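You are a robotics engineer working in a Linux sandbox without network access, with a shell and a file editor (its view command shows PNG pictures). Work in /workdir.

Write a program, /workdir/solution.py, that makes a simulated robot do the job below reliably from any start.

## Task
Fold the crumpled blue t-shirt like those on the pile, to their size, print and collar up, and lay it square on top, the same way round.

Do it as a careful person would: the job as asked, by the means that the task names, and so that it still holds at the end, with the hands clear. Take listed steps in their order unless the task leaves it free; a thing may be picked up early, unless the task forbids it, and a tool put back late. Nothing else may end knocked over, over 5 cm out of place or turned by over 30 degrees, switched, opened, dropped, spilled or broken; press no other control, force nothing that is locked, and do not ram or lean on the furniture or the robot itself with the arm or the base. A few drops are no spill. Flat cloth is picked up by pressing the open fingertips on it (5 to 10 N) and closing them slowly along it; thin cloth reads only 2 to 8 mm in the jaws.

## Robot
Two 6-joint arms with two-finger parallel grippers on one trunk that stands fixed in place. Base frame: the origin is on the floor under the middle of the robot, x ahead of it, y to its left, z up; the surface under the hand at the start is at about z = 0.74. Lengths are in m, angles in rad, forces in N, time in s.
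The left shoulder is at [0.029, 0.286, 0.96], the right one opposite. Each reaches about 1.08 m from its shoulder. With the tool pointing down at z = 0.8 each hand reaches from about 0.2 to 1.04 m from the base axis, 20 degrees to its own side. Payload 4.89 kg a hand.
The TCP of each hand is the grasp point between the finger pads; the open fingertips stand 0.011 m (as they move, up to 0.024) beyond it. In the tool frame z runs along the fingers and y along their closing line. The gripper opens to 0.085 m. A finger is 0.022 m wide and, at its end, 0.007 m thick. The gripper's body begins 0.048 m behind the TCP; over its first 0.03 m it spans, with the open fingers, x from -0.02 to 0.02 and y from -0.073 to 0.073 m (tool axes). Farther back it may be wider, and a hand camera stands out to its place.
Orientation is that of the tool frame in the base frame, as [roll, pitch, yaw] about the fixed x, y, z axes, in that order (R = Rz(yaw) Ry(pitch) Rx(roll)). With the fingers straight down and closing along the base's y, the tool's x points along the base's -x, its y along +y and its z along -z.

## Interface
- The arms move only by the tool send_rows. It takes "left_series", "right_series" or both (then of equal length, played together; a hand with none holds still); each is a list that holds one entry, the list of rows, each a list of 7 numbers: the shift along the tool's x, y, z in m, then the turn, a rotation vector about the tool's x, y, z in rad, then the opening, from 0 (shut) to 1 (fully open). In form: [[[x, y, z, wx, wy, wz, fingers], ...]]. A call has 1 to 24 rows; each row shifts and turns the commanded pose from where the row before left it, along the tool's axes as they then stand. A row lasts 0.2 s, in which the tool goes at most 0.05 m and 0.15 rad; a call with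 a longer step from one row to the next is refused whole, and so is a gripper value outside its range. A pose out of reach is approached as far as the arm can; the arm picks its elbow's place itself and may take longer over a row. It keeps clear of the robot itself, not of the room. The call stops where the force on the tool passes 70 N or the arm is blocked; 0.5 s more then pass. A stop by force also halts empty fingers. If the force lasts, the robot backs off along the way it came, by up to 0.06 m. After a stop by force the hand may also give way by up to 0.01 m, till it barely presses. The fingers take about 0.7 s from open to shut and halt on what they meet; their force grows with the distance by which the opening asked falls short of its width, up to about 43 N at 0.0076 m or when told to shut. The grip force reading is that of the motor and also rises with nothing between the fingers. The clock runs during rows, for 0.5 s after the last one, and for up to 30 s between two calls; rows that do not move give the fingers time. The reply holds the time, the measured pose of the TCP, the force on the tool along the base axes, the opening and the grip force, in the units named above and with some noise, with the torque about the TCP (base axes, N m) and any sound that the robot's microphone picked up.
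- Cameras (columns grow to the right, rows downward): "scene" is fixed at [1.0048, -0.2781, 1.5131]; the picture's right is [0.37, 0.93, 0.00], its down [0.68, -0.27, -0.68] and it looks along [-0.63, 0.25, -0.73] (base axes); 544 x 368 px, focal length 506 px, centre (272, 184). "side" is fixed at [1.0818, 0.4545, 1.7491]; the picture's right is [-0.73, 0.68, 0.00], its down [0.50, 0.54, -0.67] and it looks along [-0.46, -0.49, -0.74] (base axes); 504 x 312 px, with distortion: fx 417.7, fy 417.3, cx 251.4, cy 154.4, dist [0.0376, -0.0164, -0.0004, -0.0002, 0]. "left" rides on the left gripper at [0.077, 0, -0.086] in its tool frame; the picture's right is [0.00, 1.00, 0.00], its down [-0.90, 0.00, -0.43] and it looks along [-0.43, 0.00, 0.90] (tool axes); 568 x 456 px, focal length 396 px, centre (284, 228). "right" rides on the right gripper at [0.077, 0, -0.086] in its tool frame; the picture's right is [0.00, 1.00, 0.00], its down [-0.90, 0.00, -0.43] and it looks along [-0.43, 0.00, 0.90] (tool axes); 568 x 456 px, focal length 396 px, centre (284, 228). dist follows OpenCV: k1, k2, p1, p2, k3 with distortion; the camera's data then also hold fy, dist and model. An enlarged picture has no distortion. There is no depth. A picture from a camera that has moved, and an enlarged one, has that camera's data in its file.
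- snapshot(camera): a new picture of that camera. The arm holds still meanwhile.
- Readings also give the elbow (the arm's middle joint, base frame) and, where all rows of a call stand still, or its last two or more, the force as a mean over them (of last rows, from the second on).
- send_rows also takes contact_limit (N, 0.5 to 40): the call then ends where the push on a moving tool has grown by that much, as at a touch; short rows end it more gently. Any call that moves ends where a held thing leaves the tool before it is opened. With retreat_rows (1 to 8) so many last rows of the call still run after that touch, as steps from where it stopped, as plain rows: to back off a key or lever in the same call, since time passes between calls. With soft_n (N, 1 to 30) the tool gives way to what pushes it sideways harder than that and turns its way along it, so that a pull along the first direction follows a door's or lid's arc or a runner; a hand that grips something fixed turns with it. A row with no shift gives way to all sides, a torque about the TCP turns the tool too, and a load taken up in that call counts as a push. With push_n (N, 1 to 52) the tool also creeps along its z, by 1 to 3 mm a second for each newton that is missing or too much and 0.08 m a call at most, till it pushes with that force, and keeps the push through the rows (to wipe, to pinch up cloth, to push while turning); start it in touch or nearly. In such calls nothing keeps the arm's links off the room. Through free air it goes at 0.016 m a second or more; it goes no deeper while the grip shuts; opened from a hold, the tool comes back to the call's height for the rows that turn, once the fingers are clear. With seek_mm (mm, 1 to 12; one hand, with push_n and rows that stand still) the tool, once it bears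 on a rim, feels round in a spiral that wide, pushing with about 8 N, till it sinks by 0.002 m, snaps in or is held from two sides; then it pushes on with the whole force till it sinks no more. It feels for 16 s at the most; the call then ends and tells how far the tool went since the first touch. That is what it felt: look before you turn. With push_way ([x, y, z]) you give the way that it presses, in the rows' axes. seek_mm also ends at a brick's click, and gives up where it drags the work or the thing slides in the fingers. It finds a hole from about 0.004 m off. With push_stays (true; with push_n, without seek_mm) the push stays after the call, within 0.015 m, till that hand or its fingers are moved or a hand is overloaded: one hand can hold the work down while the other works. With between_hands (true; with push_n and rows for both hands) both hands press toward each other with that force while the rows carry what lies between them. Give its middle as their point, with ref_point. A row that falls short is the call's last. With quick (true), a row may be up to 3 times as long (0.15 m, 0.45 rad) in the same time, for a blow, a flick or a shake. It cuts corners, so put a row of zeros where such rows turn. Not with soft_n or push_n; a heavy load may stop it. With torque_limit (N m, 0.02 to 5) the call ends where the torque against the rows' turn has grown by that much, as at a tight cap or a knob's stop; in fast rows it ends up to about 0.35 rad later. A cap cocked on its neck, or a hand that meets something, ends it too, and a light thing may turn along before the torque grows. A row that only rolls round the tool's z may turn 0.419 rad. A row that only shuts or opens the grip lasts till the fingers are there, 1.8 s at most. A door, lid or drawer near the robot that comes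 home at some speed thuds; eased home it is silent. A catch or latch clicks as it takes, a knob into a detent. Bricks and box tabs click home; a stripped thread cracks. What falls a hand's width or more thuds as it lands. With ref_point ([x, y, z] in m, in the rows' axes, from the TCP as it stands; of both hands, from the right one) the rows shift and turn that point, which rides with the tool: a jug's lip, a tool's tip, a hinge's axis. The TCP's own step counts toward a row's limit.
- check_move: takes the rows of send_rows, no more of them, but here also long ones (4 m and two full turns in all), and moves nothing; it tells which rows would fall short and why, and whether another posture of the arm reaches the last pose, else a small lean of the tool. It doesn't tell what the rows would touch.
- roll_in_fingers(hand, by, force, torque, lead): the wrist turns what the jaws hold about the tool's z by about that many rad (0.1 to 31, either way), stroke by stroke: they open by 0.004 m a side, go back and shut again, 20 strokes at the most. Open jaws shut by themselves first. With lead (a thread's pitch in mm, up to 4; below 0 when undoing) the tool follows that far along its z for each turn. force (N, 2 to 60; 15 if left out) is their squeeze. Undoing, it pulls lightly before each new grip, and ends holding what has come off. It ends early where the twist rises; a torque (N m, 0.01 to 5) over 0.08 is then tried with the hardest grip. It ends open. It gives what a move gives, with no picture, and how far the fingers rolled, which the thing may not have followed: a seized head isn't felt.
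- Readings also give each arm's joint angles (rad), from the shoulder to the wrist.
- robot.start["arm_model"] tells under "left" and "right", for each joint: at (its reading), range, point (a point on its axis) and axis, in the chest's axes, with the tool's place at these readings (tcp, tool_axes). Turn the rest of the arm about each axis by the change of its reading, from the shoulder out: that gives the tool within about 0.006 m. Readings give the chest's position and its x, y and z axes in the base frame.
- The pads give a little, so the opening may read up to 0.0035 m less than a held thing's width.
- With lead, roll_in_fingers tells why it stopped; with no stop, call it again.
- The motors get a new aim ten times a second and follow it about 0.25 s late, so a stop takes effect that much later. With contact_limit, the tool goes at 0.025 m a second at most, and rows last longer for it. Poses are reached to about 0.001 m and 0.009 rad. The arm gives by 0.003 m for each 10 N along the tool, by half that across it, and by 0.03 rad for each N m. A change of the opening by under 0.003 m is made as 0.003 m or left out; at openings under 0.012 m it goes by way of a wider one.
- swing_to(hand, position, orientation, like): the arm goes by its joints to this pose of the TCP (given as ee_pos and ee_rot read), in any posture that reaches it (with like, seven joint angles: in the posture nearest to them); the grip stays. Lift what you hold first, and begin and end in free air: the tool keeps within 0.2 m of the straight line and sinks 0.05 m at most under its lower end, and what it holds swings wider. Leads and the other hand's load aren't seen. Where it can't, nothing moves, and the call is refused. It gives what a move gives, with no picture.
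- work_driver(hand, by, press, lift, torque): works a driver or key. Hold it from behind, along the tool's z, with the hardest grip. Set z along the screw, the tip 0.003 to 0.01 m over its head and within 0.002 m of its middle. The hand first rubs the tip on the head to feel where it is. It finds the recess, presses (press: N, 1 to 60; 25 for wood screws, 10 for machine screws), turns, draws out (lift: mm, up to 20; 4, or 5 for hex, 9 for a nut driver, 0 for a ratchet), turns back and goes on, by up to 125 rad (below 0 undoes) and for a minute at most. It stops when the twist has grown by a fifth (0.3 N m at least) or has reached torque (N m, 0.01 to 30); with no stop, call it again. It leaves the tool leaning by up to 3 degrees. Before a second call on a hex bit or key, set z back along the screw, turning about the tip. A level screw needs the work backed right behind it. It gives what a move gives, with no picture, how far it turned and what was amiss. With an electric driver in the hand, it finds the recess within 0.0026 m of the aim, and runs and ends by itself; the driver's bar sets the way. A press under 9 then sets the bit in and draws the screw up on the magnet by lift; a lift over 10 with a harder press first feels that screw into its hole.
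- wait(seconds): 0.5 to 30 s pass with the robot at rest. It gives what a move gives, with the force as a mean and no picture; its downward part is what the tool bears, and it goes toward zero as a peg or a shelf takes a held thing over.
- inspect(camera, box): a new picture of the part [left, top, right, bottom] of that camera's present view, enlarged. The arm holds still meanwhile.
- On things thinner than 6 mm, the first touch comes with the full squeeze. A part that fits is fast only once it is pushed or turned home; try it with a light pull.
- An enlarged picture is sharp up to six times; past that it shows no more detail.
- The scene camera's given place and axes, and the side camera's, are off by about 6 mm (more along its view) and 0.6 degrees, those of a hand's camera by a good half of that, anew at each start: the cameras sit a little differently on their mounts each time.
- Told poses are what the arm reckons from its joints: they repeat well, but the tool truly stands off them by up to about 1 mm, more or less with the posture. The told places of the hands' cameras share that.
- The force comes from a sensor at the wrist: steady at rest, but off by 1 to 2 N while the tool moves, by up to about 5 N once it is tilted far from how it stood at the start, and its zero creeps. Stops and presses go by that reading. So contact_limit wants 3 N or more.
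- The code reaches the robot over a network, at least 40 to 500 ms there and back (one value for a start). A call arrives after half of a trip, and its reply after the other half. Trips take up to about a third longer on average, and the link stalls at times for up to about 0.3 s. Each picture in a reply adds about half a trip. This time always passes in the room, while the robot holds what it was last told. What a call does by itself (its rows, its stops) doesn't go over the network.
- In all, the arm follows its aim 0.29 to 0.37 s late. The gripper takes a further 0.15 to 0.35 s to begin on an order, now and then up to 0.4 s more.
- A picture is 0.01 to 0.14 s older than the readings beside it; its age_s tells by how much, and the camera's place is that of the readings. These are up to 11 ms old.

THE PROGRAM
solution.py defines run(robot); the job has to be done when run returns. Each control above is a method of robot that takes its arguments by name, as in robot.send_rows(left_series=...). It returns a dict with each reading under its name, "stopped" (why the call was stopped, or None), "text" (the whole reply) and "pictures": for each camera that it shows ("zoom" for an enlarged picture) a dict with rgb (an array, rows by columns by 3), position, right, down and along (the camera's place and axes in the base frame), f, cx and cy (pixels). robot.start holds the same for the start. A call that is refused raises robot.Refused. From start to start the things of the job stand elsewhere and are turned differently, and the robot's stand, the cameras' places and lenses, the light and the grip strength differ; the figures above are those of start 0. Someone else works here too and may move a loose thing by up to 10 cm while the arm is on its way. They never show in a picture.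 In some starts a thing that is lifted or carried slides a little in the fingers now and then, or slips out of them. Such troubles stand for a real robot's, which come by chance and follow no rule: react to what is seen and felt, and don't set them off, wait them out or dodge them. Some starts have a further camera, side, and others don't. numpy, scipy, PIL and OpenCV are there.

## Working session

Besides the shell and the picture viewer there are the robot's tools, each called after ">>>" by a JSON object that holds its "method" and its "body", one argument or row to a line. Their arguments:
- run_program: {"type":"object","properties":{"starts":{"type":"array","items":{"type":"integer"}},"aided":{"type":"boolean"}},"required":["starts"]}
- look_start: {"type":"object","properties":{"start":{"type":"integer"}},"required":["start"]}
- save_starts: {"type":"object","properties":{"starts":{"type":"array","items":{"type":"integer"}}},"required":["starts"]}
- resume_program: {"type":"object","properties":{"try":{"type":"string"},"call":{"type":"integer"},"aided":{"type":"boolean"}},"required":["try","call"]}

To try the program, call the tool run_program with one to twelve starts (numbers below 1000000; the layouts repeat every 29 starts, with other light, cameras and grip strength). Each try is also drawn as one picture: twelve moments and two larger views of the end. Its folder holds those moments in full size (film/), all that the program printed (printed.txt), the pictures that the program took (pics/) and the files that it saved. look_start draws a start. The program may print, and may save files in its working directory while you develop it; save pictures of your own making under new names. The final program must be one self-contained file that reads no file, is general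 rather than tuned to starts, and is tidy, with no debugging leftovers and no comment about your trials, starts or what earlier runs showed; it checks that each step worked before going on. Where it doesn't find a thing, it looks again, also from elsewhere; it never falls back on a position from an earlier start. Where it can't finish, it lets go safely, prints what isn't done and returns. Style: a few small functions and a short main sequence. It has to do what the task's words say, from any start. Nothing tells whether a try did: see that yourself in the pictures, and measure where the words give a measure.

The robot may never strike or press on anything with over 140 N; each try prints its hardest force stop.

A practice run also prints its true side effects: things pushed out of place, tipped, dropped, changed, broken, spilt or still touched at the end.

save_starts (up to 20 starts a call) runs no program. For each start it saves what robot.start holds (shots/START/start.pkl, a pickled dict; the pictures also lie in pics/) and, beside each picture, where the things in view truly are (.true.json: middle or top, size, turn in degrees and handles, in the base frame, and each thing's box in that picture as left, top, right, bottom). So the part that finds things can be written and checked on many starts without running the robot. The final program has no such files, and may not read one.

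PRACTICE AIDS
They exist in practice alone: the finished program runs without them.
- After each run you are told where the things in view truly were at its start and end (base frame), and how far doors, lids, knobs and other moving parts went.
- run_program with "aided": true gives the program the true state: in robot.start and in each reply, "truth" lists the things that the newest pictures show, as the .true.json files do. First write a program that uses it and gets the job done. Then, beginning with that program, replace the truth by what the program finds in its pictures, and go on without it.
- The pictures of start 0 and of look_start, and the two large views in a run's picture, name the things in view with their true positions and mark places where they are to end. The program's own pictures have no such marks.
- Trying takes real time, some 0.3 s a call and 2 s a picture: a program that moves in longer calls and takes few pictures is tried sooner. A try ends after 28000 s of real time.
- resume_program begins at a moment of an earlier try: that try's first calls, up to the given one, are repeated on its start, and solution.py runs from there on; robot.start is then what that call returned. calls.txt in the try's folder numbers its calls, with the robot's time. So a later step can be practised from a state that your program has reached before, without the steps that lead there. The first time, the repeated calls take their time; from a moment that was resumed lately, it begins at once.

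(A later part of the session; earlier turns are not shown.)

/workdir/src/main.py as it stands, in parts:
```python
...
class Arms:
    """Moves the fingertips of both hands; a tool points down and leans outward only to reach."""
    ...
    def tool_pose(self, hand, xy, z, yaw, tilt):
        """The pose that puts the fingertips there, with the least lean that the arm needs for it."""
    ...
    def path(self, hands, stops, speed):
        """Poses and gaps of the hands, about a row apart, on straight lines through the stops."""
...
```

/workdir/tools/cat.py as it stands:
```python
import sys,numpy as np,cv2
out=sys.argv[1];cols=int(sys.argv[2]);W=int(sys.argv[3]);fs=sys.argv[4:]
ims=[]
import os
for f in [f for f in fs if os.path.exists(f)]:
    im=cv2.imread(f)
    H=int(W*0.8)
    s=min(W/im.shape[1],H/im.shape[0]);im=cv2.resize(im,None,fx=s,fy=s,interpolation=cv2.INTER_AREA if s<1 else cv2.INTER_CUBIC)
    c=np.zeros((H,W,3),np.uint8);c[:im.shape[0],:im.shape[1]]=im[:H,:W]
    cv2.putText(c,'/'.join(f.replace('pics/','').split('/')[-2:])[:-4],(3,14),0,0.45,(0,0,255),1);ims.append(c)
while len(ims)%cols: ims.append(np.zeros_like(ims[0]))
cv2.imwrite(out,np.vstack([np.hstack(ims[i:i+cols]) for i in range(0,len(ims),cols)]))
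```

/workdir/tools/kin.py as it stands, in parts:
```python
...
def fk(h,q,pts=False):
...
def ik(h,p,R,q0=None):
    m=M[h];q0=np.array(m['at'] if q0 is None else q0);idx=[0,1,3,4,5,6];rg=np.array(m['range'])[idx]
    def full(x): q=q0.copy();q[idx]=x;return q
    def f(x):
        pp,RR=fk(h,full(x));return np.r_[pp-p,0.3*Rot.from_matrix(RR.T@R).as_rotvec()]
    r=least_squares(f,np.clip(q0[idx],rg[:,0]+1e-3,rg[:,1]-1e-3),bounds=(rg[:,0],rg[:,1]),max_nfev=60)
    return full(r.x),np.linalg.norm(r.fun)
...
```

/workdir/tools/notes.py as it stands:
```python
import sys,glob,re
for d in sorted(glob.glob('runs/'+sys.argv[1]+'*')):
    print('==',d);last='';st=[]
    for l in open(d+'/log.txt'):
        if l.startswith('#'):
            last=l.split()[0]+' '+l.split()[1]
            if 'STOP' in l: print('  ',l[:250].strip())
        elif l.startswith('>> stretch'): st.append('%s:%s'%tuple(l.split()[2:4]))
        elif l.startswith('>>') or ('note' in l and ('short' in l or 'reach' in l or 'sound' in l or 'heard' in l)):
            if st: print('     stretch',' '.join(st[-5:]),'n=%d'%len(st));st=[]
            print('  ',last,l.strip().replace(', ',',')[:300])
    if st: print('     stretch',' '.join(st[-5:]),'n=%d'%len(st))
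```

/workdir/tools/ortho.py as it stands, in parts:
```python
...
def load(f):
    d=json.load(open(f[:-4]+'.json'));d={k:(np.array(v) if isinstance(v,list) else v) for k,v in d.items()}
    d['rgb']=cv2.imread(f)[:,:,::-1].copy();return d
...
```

```bash
cd /workdir/runs && python ../tools/cat.py ../view/a.png 4 480 $(for s in 65 68 69 70 71 73 76; do ls 036_start$s/d*final.png; done) 036_start70/d01_pile.png; ls 036_start{65,68,69,70,71,73,76}/d*final.png
```

```text
036_start65/d15_final.png
036_start65/d44_final.png
036_start68/d15_final.png
036_start69/d15_final.png
036_start69/d36_final.png
036_start70/d15_final.png
036_start71/d14_final.png
036_start71/d36_final.png
036_start73/d29_final.png
036_start76/d27_final.png
```

View /workdir/view/a.png

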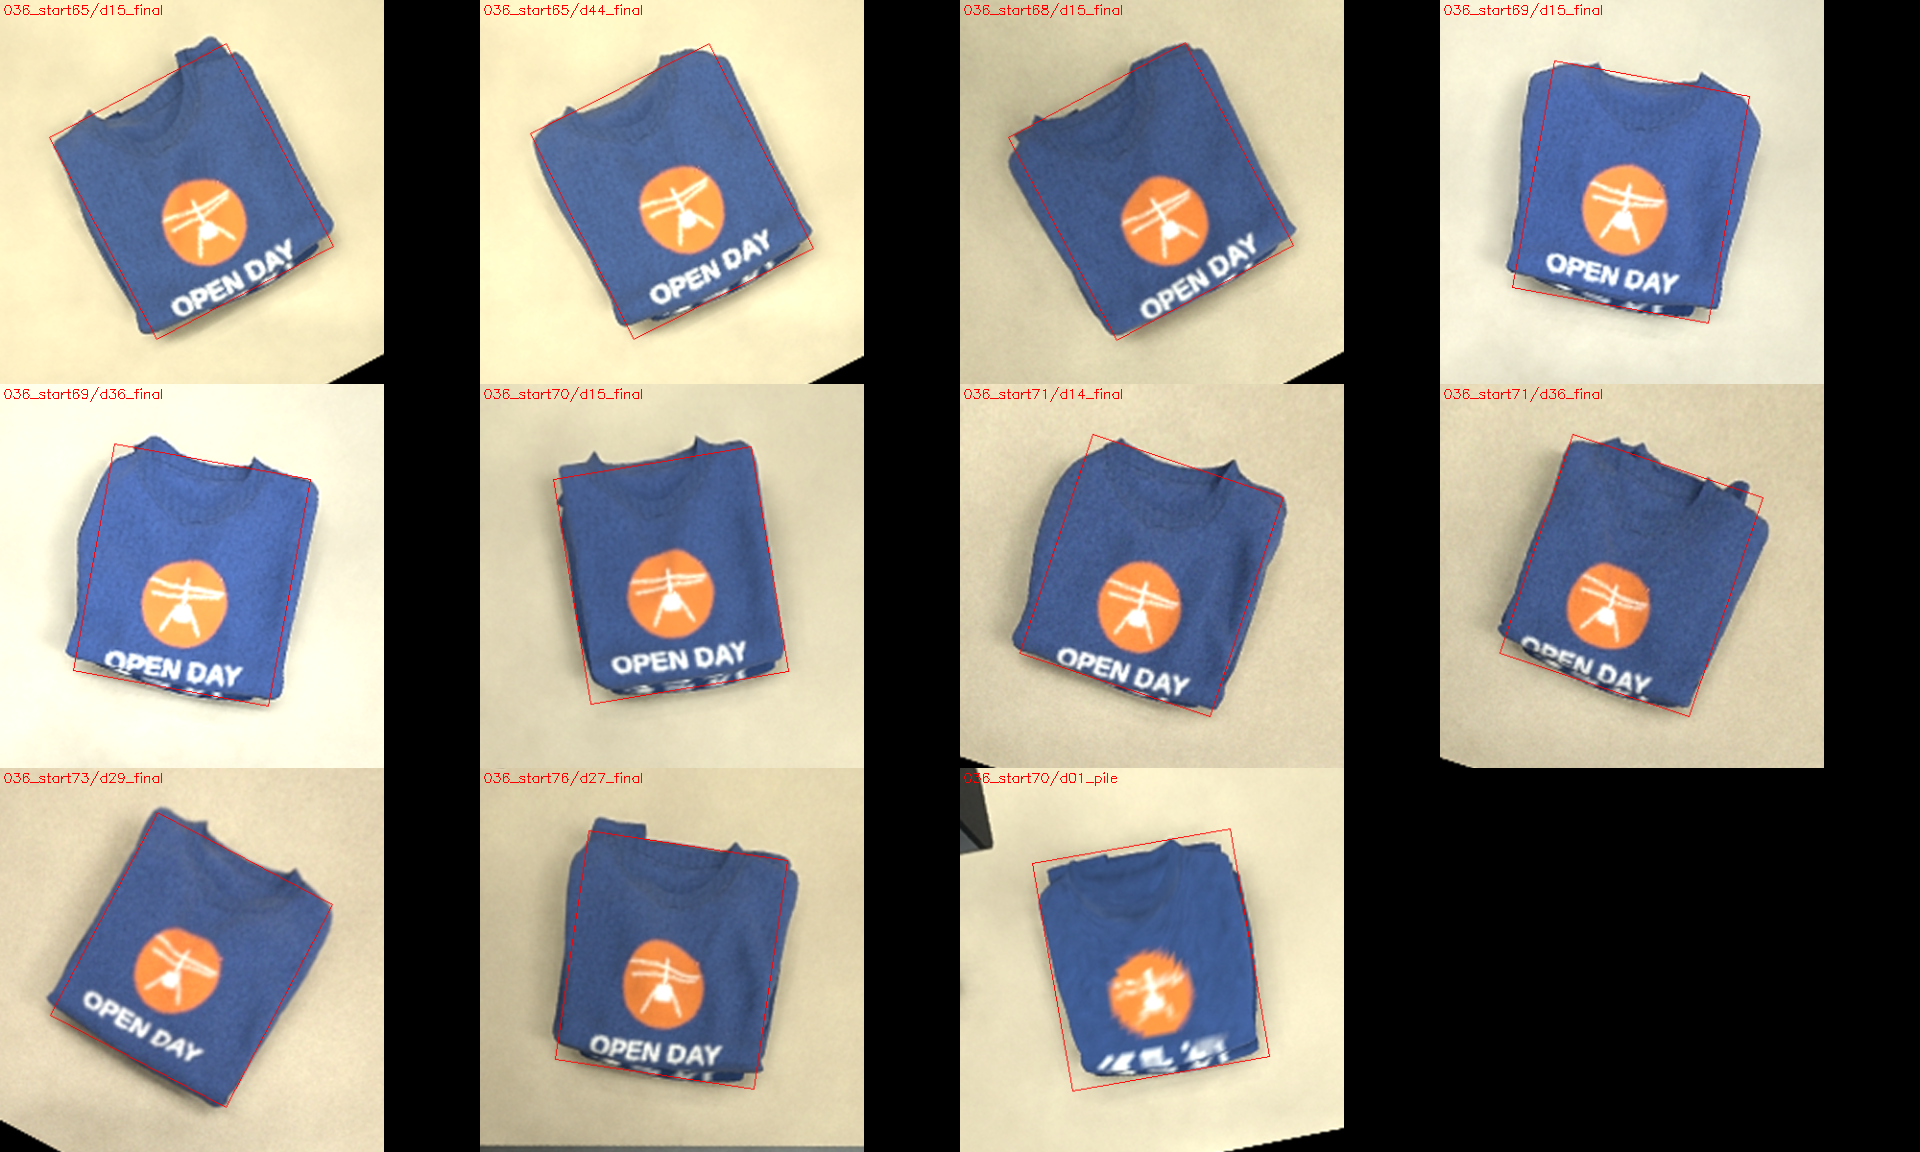

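```bash
cd /workdir && for x in "77 \(1[5-9]\|2[01]\|4[5-9]\|50\)" "67 \(11[0-4]\|13[4-8]\)" "72 \(129\|13[0-3]\)"; do set -- $x; echo == $1; grep -A1 "^#$2 " runs/036_start$1/log.txt | grep -v '^--' | sed 's/real=[0-9/]* send_rows//'| cut -c1-420; done
```

```text
== 77
#15 t=29.9  [13]   R [0.434, -0.1202, 1.1445] F[0.4, -0.5, -0.1] gap 0.0852 0.2
#16 t=None real=2/124 snapshot  {'camera': 'right'}  
      note taken
#17 t=33.1  [10]   R [0.4683, -0.0522, 0.7727] F[0.7, 0.4, 0.6] gap 0.0416 0.2
#18 t=35.9  [10] {'push_n': 7}  R [0.4706, -0.0311, 0.7679] F[1.2, -2.5, 7.8] gap 0.0016 20.2
>> gaps [1.6]
#19 t=39.1  [12]   L [0.6901, 0.2434, 1.155] F[-0.4, -0.3, -0.7] gap 0.0028 20.9 | R [0.6882, -0.1832, 1.1508] F[0.4, 0.5, -0.9] gap 0.0008 19.3
>> SETBACK the cloth slipped out of the right hand
#20 t=40.1  [1]   L [0.6778, 0.2077, 1.1633] F[-0.4, -0.6, -0.2] gap 0.0028 20.8
#21 t=43.1  [22]  STOP:stopped in row 12 (right hand): the held thing left the tool; the commanded pose is now the measured one L [0.6075, 0.001, 1.3011] F[0.0, -0.3, -0.4] gap 0.0028 21.4 | R [0.4512, -0.5807, 1.0756] F[0.9, 0.2, -0.1] gap 0.0 13.2
      note stopped in row 12 (right hand): the held thing left the tool; the commanded pose is now the measured one
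#45 t=92.5  [9]   L [0.61, 0.1801, 1.0642] F[0.0, 0.3, -1.1] gap 0.0032 20.8 | R [0.6096, -0.1198, 1.0608] F[-0.5, 0.3, -0.8] gap 0.0024 20.8
#46 t=94.1  [1]   L [0.6099, 0.1803, 1.0642] F[-0.1, 0.3, -0.6] gap 0.04 0.1
#47 t=96.3  [7]   L [0.5097, 0.4297, 1.0633] F[0.2, -0.1, -0.6] gap 0.04 0.0
#48 t=97.2  [1]   R [0.6096, -0.12, 1.0607] F[0.2, 0.5, -0.5] gap 0.0024 21.0
#49 t=100.3  [10]  STOP:stopped in row 9 (left hand): the arm was blocked (forearm on something outside); the commanded pose is now the measured one L [0.4714, 0.5953, 1.0695] F[0.1, -0.2, -0.5] gap 0.04 0.0 | R [0.5568, 0.0414, 1.2561] F[0.2, 0.3, -0.8] gap 0.0024 20.5
      note the left forearm leant on something, up to 43 N / stops so far: 1 / stopped in row 9 (left hand): the arm was blocked (forearm on something outside); the commanded pose is now the measured one
#50 t=101.3  [1]   R [0.565, 0.0354, 1.256] F[0.5, 0.1, -0.7] gap 0.0024 21.0
      note stops so far: 1
== 67
#110 t=248.4  [1]   L [0.7104, 0.1797, 1.0642] F[-0.2, 0.3, 0.1] gap 0.04 0.0
#111 t=250.6  [7]   L [0.611, 0.4308, 1.0637] F[0.2, 0.5, 0.1] gap 0.04 0.1
#112 t=251.6  [1]   R [0.7098, -0.1209, 1.0589] F[-0.8, -0.4, -0.5] gap 0.0023 24.5
#113 t=255.1  [10]  STOP:stopped in row 10 (left hand): the arm was blocked; the commanded pose is now the measured one L [0.4683, 0.6626, 1.0722] F[-0.2, 0.4, 0.2] gap 0.04 0.0 | R [0.6293, 0.0993, 1.3331] F[1.0, 1.5, -0.5] gap 0.0023 25.0
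      note the left forearm leant on something, up to 69 N / hardest press of base, trunk or arm so far: 67 N / stops so far: 1 / stopped in row 10 (left hand): the arm was blocked; the commanded pose is now the measured one
#114 t=256.2  [1]   R [0.6406, 0.0824, 1.3329] F[0.5, 1.2, -0.4] gap 0.0023 25.1
      note hardest press of base, trunk or arm so far: 67 N / stops so far: 1
#134 t=298.3  [12]   L [0.6789, 0.2801, 1.0641] F[0.3, -0.2, -0.3] gap 0.002 25.1
      note hardest press of base, trunk or arm so far: 67 N / stops so far: 1
#135 t=301.8  [13]   R [0.5342, -0.1202, 1.1451] F[0.6, 0.7, 0.3] gap 0.0851 0.0
      note hardest press of base, trunk or arm so far: 67 N / stops so far: 1
#136 t=None real=1/1606 snapshot  {'camera': 'right'}  
      note taken
#137 t=305.0  [14]   R [0.6318, 0.1869, 0.8911] F[1.2, 0.9, 0.5] gap 0.0491 0.1
      note right hand out of reach, approached as far as the arm can: row 10 (row 10: the arm would meet the other arm; short by 0.022 m and 0.035 rad) / hardest press of base, trunk or arm so far: 67 N / stops so far: 1
#138 t=306.0  [3]   L [0.6791, 0.2797, 1.0658] F[-0.1, 0.1, -0.7] gap 0.002 24.9
      note left hand out of reach, approached as far as the arm can: row 1 (row 1: the arm would meet the other arm; short by 0.035 m and 0.0 rad) / hardest press of base, trunk or arm so far: 67 N / stops so far: 1
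== 72
#129 t=283.2  [1]   L [0.6803, 0.4399, 1.064] F[-0.7, 0.9, -0.4] gap 0.0403 0.1
#130 t=285.7  [7]   L [0.5794, 0.6897, 1.0635] F[-0.6, 0.1, 0.0] gap 0.0403 0.1
#131 t=286.7  [1]   R [0.6797, 0.1394, 1.0606] F[-0.1, 0.6, 0.2] gap 0.0025 35.4
#132 t=289.3  [10]   L [0.4633, 0.8342, 1.074] F[-0.8, 0.0, -0.2] gap 0.0403 0.0 | R [0.6054, 0.3304, 1.306] F[-3.0, 0.4, -1.1] gap 0.0025 35.7
      note right hand out of reach, approached as far as the arm can: row 9 (row 9: joint 3 at its end (1 is at the shoulder); short by 0.037 m and 0.017 rad)
#133 t=290.3  [1]   R [0.6151, 0.3178, 1.3056] F[-2.8, 0.6, -0.7] gap 0.0025 35.2
#134 t=294.0  [14]   L [0.45, 0.8403, 1.0742] F[0.4, -0.1, -0.6] gap 0.0403 0.0 | R [0.6798, 0.2591, 0.8452] F[-0.7, 0.5, 1.1] gap 0.0025 35.8
```

View /workdir/runs/036_start77/film.png

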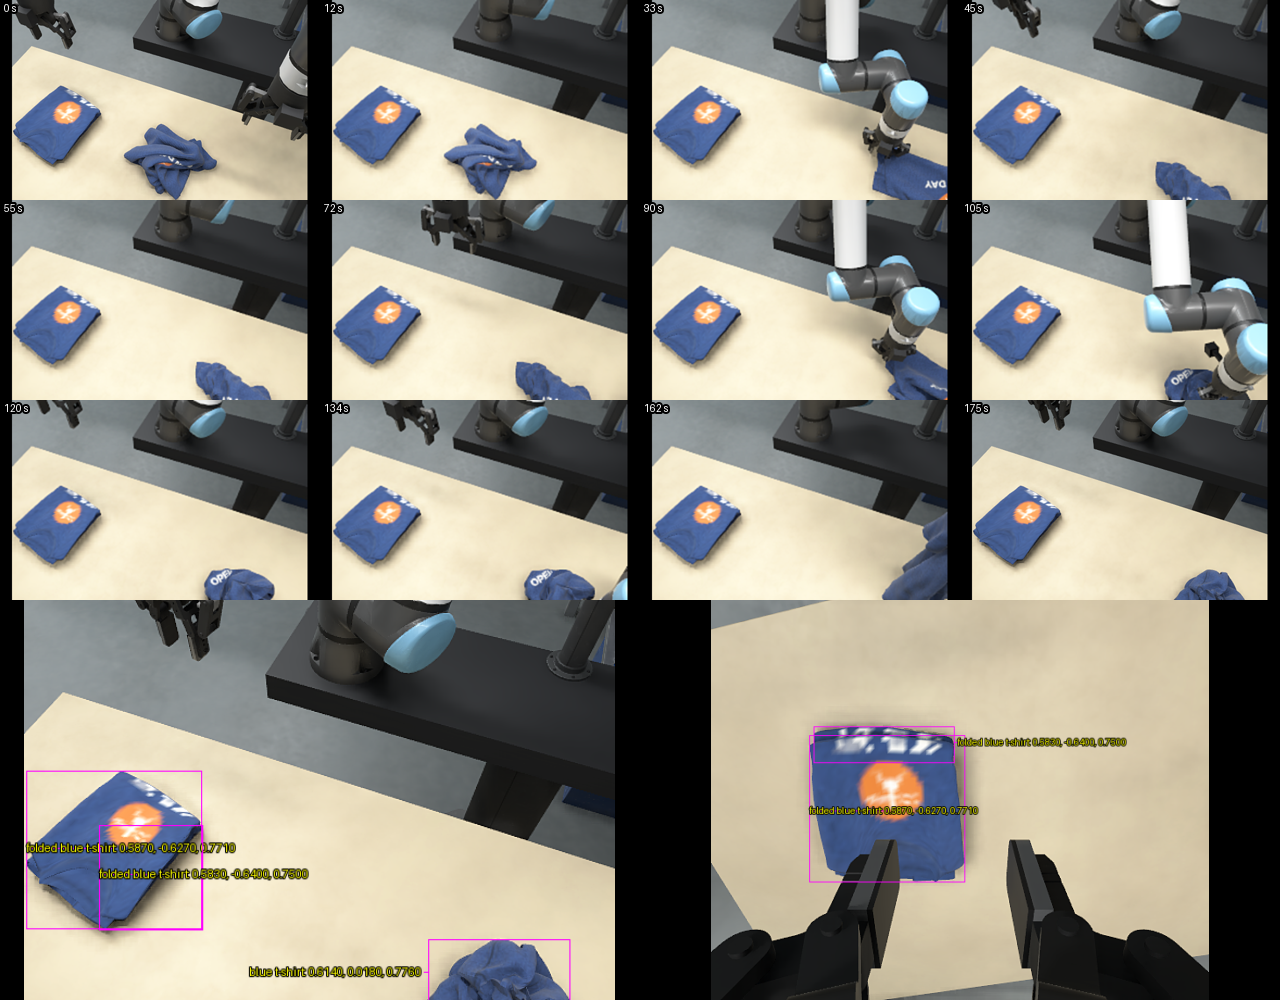

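```bash
cd /workdir && ls runs/036_start77/pics | head -30; ls shots/19/pics shots/9/pics shots/27/pics; python tools/cat.py view/a.png 4 480 $(ls runs/036_start77/pics/*left.png | head -2) $(ls runs/036_start67/pics/*left.png | head -2) shots/{19,9,27,17}/pics/*side.png shots/{19,9,27,17}/pics/*left.png shots/{27,14,3,0}/pics/*scene.png
```

```text
000_left.json
000_left.png
000_right.json
000_right.png
000_scene.json
000_scene.png
000_side.json
000_side.png
002_left.json
002_left.png
003_right.json
003_right.png
006_right.json
006_right.png
008_right.json
008_right.png
011_right.json
011_right.png
020_right.json
020_right.png
036_left.json
036_left.png
037_right.json
037_right.png
040_right.json
040_right.png
042_right.json
042_right.png
045_right.json
045_right.png
shots/19/pics:
000_left.json
000_left.png
000_left.true.json
000_right.json
000_right.png
000_right.true.json
000_scene.json
000_scene.png
000_scene.true.json
000_side.json
000_side.png
000_side.true.json

shots/27/pics:
000_left.json
000_left.png
000_left.true.json
000_right.json
000_right.png
000_right.true.json
000_scene.json
000_scene.png
000_scene.true.json
000_side.json
000_side.png
000_side.true.json

shots/9/pics:
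000_left.json
000_left.png
000_left.true.json
000_right.json
000_right.png
000_right.true.json
000_scene.json
000_scene.png
000_scene.true.json
000_side.json
000_side.png
000_side.true.json
```

View /workdir/view/a.png

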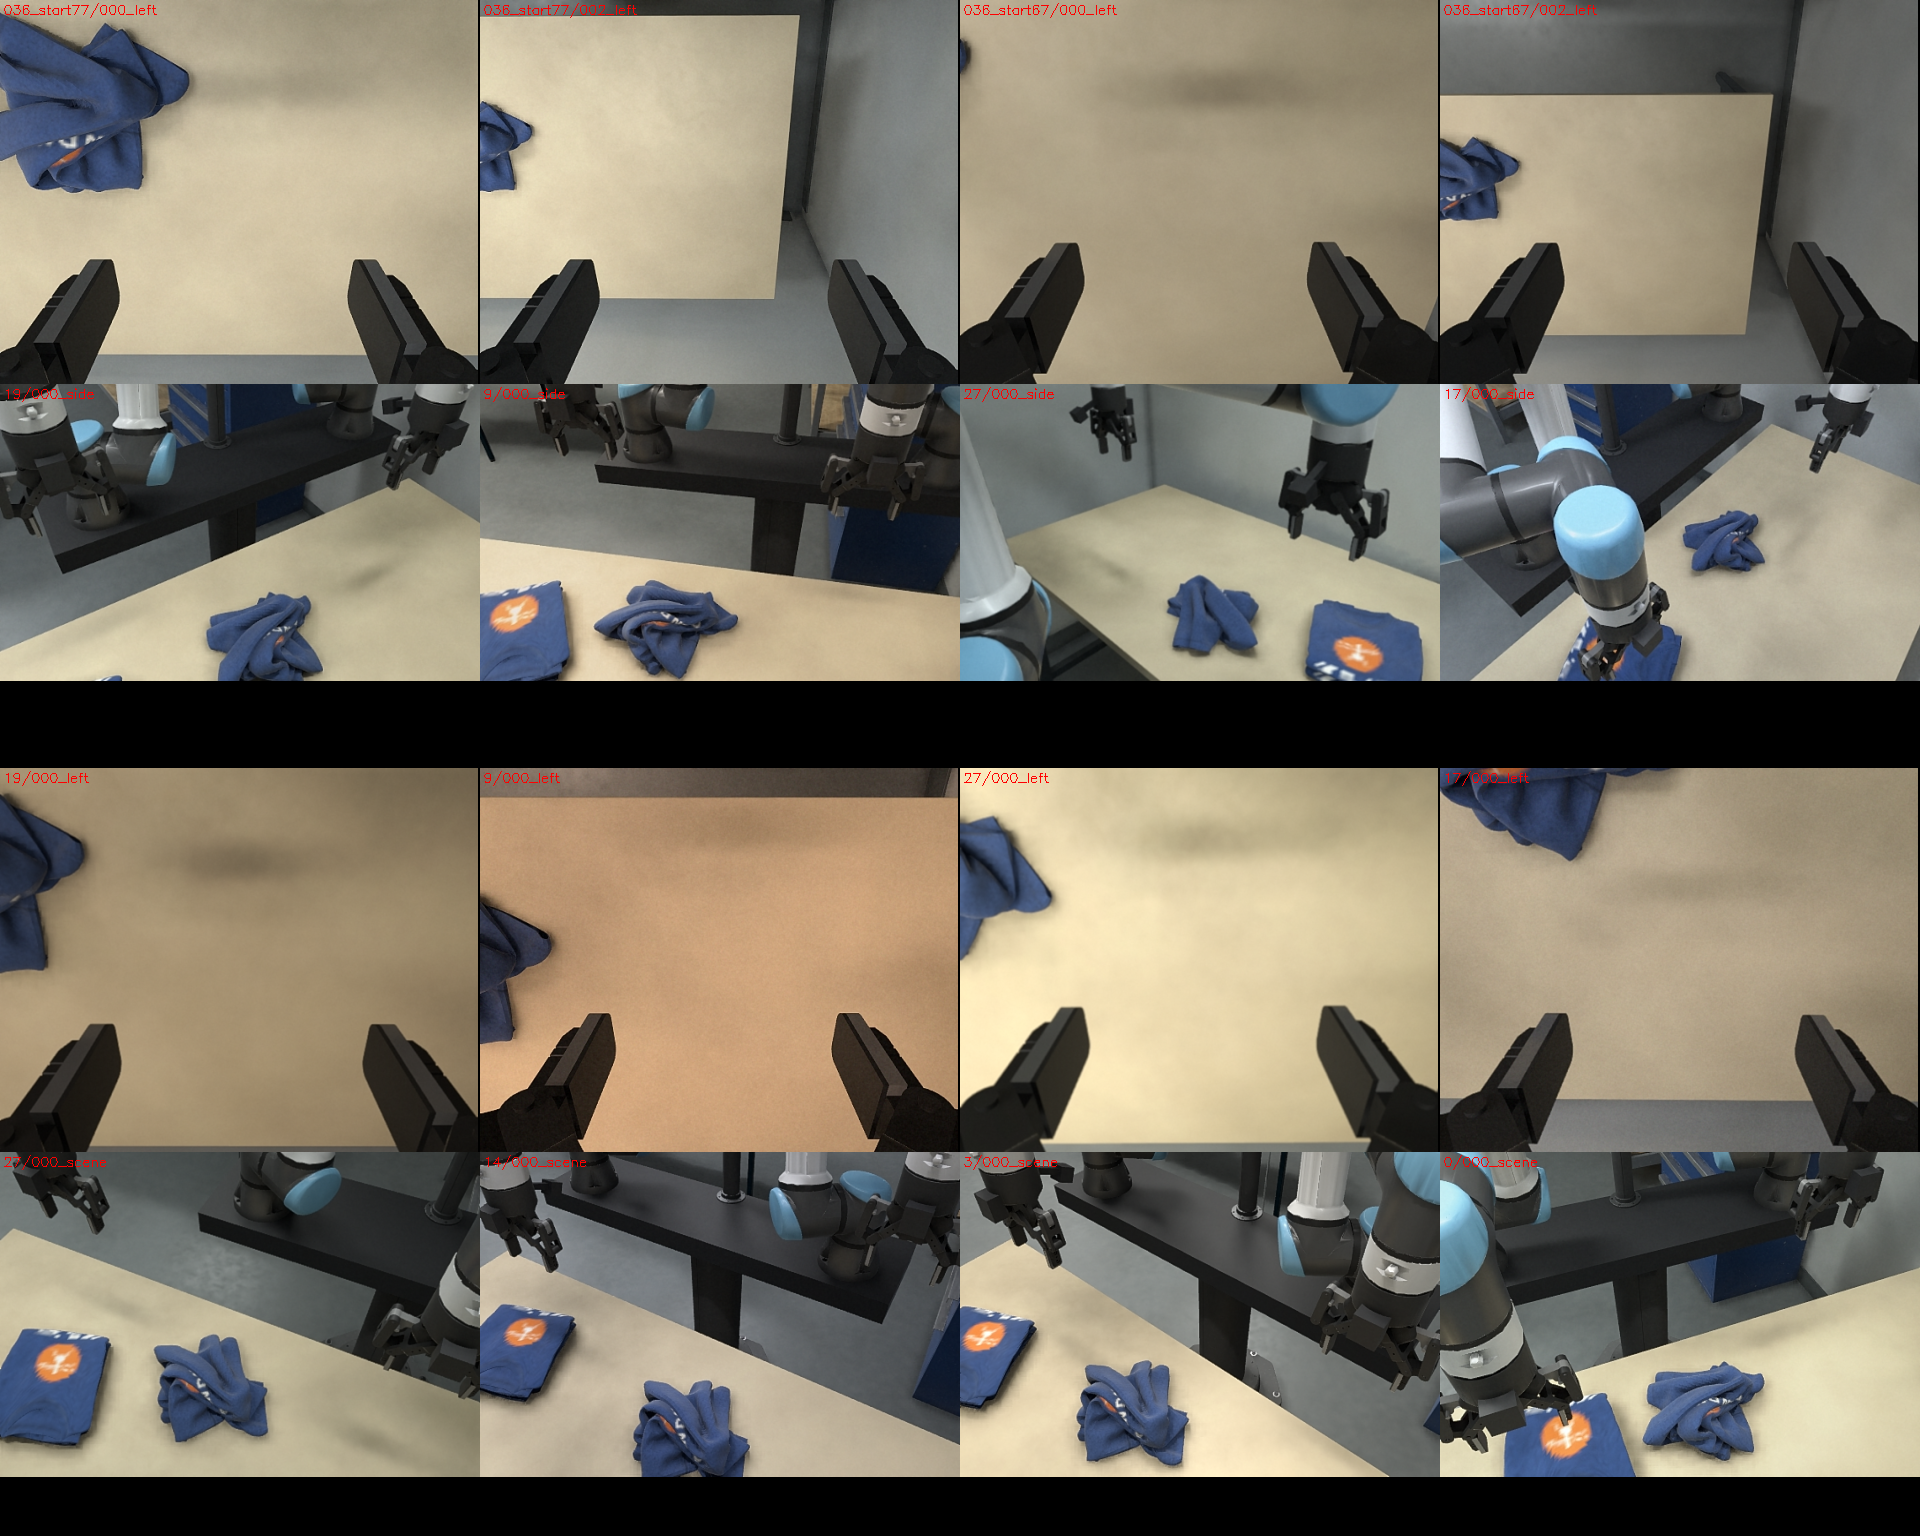

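```bash
cd /workdir && cat > tools/t11.py <<'EOF'
import sys,glob,pickle,time,json;sys.path.insert(0,'tools')
exec(open('src/main.py').read());exec(open('tools/dev.py').read())
import kin
class R: start=pickle.load(open('shots/0/start.pkl','rb'))
arms=Arms(R)
for h,xy,z in [('left',(0.4714,0.5953),1.045),('left',(0.4683,0.6626),1.05),('left',(0.45,0.5),1.08),('left',(0.45,0.35),1.05),('left',(0.3,0.4),1.05),('left',(0.6,0.4),1.05),('left',(0.42,0.3),1.34),('right',(0.45,-0.5),1.05)]:
    xy=np.array(xy);o=xy-arms.shoulder[h][:2]
    p,Rr=arms.tool_pose(h,xy,z,np.arctan2(o[1],o[0]),0)
    q,e=kin.ik(h,p,Rr.as_matrix())
    print(h,xy,e.round(4),q.round(2));print(kin.fk(h,q,True)[2].round(3).tolist())
EOF
python tools/t11.py; python - <<'EOF'
import json,numpy as np
j=json.load(open('/workdir/runs/036_start67/pics/002_left.json'));print(j)
j=json.load(open('/workdir/runs/036_start77/pics/002_left.json'));print(j)
EOF
grep -h "leant" runs/0[123]*/log.txt -c | tr '\n' ' '; grep -l "leant" runs/*/log.txt
```

```text
left [0.4714 0.5953] 0.0 [-0.71 -0.14  0.    1.89  1.75  1.57 -0.3 ]
[[0.06, 0.42, 0.96], [0.15, 0.315, 0.96], [0.15, 0.315, 0.96], [0.02, 0.376, 1.381], [0.313, 0.627, 1.311], [0.395, 0.53, 1.311], [0.471, 0.595, 1.211]]
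left [0.4683 0.6626] 0.0 [-0.82 -0.07  0.    1.82  1.74  1.57 -0.29]
[[0.06, 0.42, 0.96], [0.161, 0.326, 0.96], [0.161, 0.326, 0.96], [0.044, 0.393, 1.384], [0.307, 0.676, 1.316], [0.4, 0.589, 1.316], [0.468, 0.663, 1.216]]
left [0.45 0.5 ] 0.0 [-0.55 -0.28  0.    1.91  1.63  1.57 -0.34]
[[0.06, 0.42, 0.96], [0.132, 0.302, 0.96], [0.132, 0.302, 0.96], [-0.036, 0.354, 1.369], [0.299, 0.557, 1.346], [0.365, 0.448, 1.346], [0.45, 0.5, 1.246]]
left [0.45 0.35] 0.0 [-0.17 -0.28  0.    1.98  1.71  1.57 -0.35]
[[0.06, 0.42, 0.96], [0.083, 0.284, 0.96], [0.083, 0.284, 0.96], [-0.053, 0.394, 1.369], [0.33, 0.459, 1.316], [0.351, 0.333, 1.316], [0.45, 0.35, 1.216]]
left [0.3 0.4] 0.0 [-0.51 -0.75  0.    2.21  1.46  1.57 -0.59]
[[0.06, 0.42, 0.96], [0.127, 0.299, 0.96], [0.127, 0.299, 0.96], [-0.19, 0.273, 1.271], [0.151, 0.462, 1.316], [0.213, 0.351, 1.316], [0.3, 0.4, 1.216]]
left [0.6 0.4] 0.0 [-0.21  0.09  0.    1.66  1.74  1.57 -0.25]
[[0.06, 0.42, 0.96], [0.089, 0.285, 0.96], [0.089, 0.285, 0.96], [0.098, 0.421, 1.383], [0.475, 0.503, 1.316], [0.502, 0.379, 1.316], [0.6, 0.4, 1.216]]
left [0.42 0.3 ] 0.0 [-0.04 -0.15  0.    1.11  0.96  1.57 -0.36]
[[0.06, 0.42, 0.96], [0.065, 0.282, 0.96], [0.065, 0.282, 0.96], [-0.005, 0.41, 1.38], [0.315, 0.423, 1.606], [0.32, 0.296, 1.606], [0.42, 0.3, 1.506]]
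right [ 0.45 -0.5 ] 0.0 [-0.55 -0.27  0.    1.98  1.71  1.57 -0.34]
[[0.06, -0.42, 0.96], [0.132, -0.302, 0.96], [0.132, -0.302, 0.96], [-0.033, -0.355, 1.37], [0.299, -0.557, 1.316], [0.365, -0.448, 1.316], [0.45, -0.5, 1.216]]
{'position': [0.3413, 0.3005, 1.4483], 'right': [0.0016, 1.0, -0.0019], 'down': [0.9019, -0.0005, 0.4319], 'along': [0.4319, -0.0024, -0.9019], 'f': 396.0, 'cx': 284.0, 'cy': 228.0, 'age_s': 0.046}
{'position': [0.3428, 0.3005, 1.4493], 'right': [0.0003, 1.0, -0.0026], 'down': [0.9018, 0.0008, 0.4322], 'along': [0.4322, -0.0024, -0.9018], 'f': 396.0, 'cx': 284.0, 'cy': 228.0, 'age_s': 0.093}
0 0 0 0 0 0 0 0 0 0 0 0 0 0 0 0 0 0 0 0 0 0 0 0 0 0 0 0 0 0 0 0 0 0 0 0 0 0 0 0 0 0 0 0 0 0 0 0 0 0 0 0 0 0 0 0 0 0 0 0 0 0 0 0 0 0 0 0 0 0 0 0 3 0 0 0 0 0 0 0 0 1 0 0 0 0 0 0 0 0 2 runs/035_start59/log.txt
runs/036_start67/log.txt
runs/036_start77/log.txt
```

```bash
cd /workdir && python tools/cat.py view/a.png 3 640 runs/036_start67/pics/002_left.png runs/036_start77/pics/002_left.png runs/031_start56/pics/002_left.png runs/036_start72/pics/002_left.png runs/036_start72/pics/003_right.png runs/036_start77/pics/003_right.png
```

```text
(no output)
```

View /workdir/view/a.png

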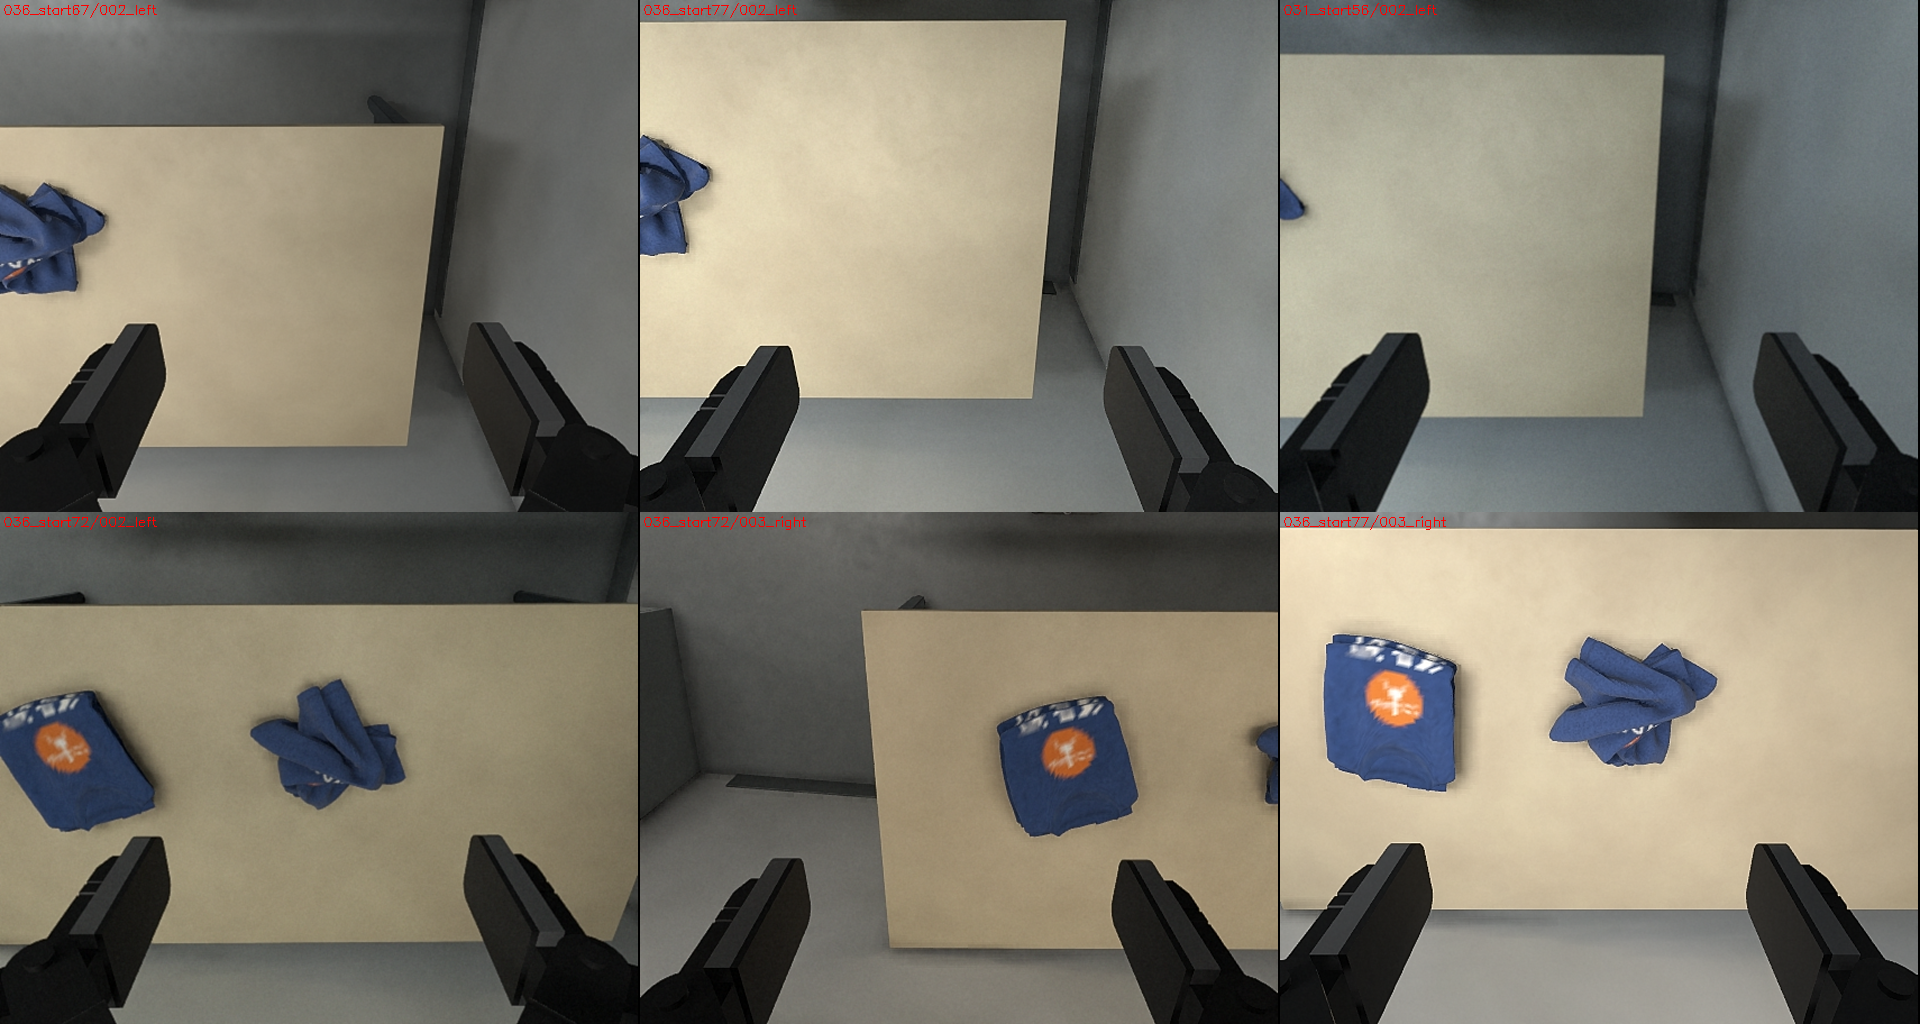

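```bash
cd /workdir/runs && python ../tools/cat.py ../view/a.png 7 280 $(ls 036_start66/d*.png | grep -v pile | tail -n +10) $(ls 036_start74/d*.png | grep -v pile | tail -n +11); python ../tools/notes.py ../runs/036_start66 2>/dev/null; cd ..; python tools/notes.py 036_start66 | sed -n '25,200p' | cut -c1-150; python tools/notes.py 036_start74 | sed -n '30,200p' | cut -c1-150
```

```text
   #79 t=None >> body 0.207 0.491 -1.365 -1.599
   #79 t=None >> neck -0.013 0.112 -0.011
   #79 t=None >> strip 0.491 0.207 0.222 0.196 -1.482
   #81 t=179.1 >> gaps [39.4,48.0]
   #82 t=180.2 real=17/853 send_rows [24]  STOP:stopped in row 3 (right hand): the force on the tool passed its limit at 82 N (the readings are from a
   #82 t=180.2 >> SETBACK stopped in row 3 (right hand): the force on the tool passed its limit at 82 N (the readings are from after the stop); the co
   #98 t=None >> pile [0.725,-0.339] -26.565 0.239 0.208 0.77 [-0.036,0.005]
   #98 t=None >> site [0.76,0.09] -0.0 1.024 0.019999999552965164
   #102 t=220.3 >> gaps [0.0]
   #103 t=224.2 >> MISS
   #107 t=234.8 >> gaps [3.1]
   #114 t=253.4 >> gaps [0.0]
   #115 t=255.4 >> MISS
   #119 t=267.1 >> gaps [2.0]
   #129 t=292.7 >> gaps [2.3]
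     stretch 0.446:0.7 0.47:0.66 0.494:1.0 0.518:0.86 0.542:2.88 n=7
   #142 t=None >> cuffs 0.399
   #142 t=None >> SETBACK neither the hem nor both sleeves show
   #153 t=None >> pile [0.723,-0.338] -26.565 0.237 0.208 0.772 [-0.035,0.005]
   #153 t=None >> site [0.76,0.09] 0.0 1.024 0.019999999552965164
   #157 t=342.1 >> gaps [2.0]
   #164 t=362.2 >> gaps [3.5]
   #174 t=385.0 >> gaps [2.0]
     stretch 0.439:-0.14 0.463:0.87 0.487:1.51 0.511:1.52 0.535:2.5 n=6
   #186 t=None >> hem? 0.044 0.99 0.0 0.452
   #186 t=None >> cuffs 0.413
   #188 t=416.2 >> gaps [2.0,2.3]
     stretch 0.387:0.34 0.411:0.79 0.435:1.84 0.459:1.74 0.483:3.45 n=6
   #200 t=None >> cuffs 0.387
   #200 t=None >> SETBACK neither the hem nor both sleeves show
   #93 t=None >> body 0.196 0.485 -0.902 -2.483
   #93 t=None >> neck 0.001 0.112 -0.003
   #93 t=None >> strip 0.485 0.196 0.203 0.189 -1.693
   #95 t=219.3 real=20/1229 send_rows [10] {'push_n': 7} STOP:stopped in row 9 (right hand): the force on the tool passed its limit at 70 N (the readi
   #95 t=219.3 >> SETBACK stopped in row 9 (right hand): the force on the tool passed its limit at 70 N (the readings are from after the stop); the co
   #111 t=None >> pile [0.526,-0.341] -2.624 0.238 0.207 0.782 [-0.035,0.007]
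   #111 t=None >> site [0.59,0.11] 0.181 0.886 0.06400000303983688
   #115 t=260.9 >> gaps [2.5]
   #122 t=279.6 >> gaps [2.9]
   #132 t=304.0 >> gaps [2.2]
     stretch 0.428:0.41 0.452:0.269 0.476:0.29 0.5:1.05 0.524:3.239 n=5
   #143 t=None >> hem? 0.007 0.981 11.048 0.422
   #143 t=None >> slant 0.324 0.016 0.024
   #143 t=None >> cuffs 0.417
   #145 t=335.3 >> gaps [3.6,2.5]
     stretch 0.391:-0.081 0.415:0.089 0.439:0.52 0.463:1.748 0.487:6.408 n=6
   #157 t=None >> hem? 0.004 0.817 12.576 0.433
   #157 t=None >> slant 0.334 0.013 0.031
   #157 t=None >> cuffs 0.45
   #159 t=368.4 >> gaps [2.9,2.5]
     stretch 0.424:0.358 0.448:0.369 0.472:1.209 0.496:1.93 0.52:4.129 n=6
   #171 t=None >> slant 0.313 0.003 0.018
   #171 t=None >> cuffs 0.418
   #173 t=400.9 >> gaps [2.9,1.4]
     stretch 0.392:0.658 0.416:0.818 0.44:1.068 0.464:2.339 0.488:4.869 n=6
   #185 t=None >> cuffs 0.452
   #187 t=433.0 >> gaps [0.0,2.5]
   #190 t=None >> hem? 0.005 0.994 36.006 0.469
   #190 t=None >> cuffs 0.422
   #192 t=447.5 >> gaps [2.5,2.9]
     stretch 0.42:0.418 0.444:0.899 0.468:1.008 0.492:1.649 0.516:3.378 n=7
   #205 t=None >> cuffs 0.412
   #207 t=481.5 >> gaps [2.5,2.5]
     stretch 0.386:0.557 0.41:0.979 0.434:0.989 0.458:1.848 0.482:3.208 n=6
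   #217 t=502.5 >> SETBACK the shirt does not lie flat
   #228 t=None >> pile [0.526,-0.342] -2.011 0.24 0.207 0.781 [-0.035,0.008]
   #228 t=None >> site [0.59,0.1] -0.0 0.88 0.0560000017285347
   #232 t=531.4 >> gaps [0.0]
   #233 t=534.0 >> MISS
   #237 t=545.4 >> gaps [3.6]
   #244 t=564.5 >> gaps [3.6]
   #254 t=589.2 >> gaps [2.5]
     stretch 0.431:0.15 0.455:0.68 0.479:0.72 0.503:1.69 0.527:3.73 n=6
   #266 t=None >> cuffs 0.421
   #268 t=622.7 >> gaps [2.5,2.5]
     stretch 0.395:0.36 0.419:0.68 0.443:1.19 0.467:1.72 0.491:3.73 n=6
   #280 t=None >> hem? 0.014 0.978 4.086 0.423
   #280 t=None >> cuffs 0.462
   #282 t=656.2 >> gaps [2.2,2.5]
     stretch 0.436:0.13 0.46:1.15 0.484:1.23 0.508:2.13 0.532:3.86 n=6
   #294 t=None >> cuffs 0.425
   #296 t=688.0 >> gaps [3.2,2.9]
     stretch 0.375:0.0 0.399:0.51 0.423:0.54 0.447:1.14 0.471:3.33 n=5
   #309 t=None >> slant 0.34 -0.028 0.05
   #309 t=None >> cuffs 0.426
   #311 t=723.2 >> gaps [2.5,2.5]
     stretch 0.4:0.36 0.424:0.3 0.448:1.09 0.472:1.73 0.496:3.17 n=6
   #323 t=None >> cuffs 0.431
   #325 t=756.7 >> gaps [4.3,2.2]
     stretch 0.429:0.33 0.453:0.68 0.477:1.12 0.501:2.01 0.525:4.75 n=7
   #340 t=None >> slant 0.331 -0.027 0.014
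   #340 t=None >> cuffs 0.472
   #342 t=792.4 >> gaps [2.5,2.2]
     stretch 0.446:0.34 0.47:0.15 0.494:0.81 0.518:1.91 0.542:4.81 n=6
   #352 t=813.1 >> SETBACK the shirt does not lie flat
```

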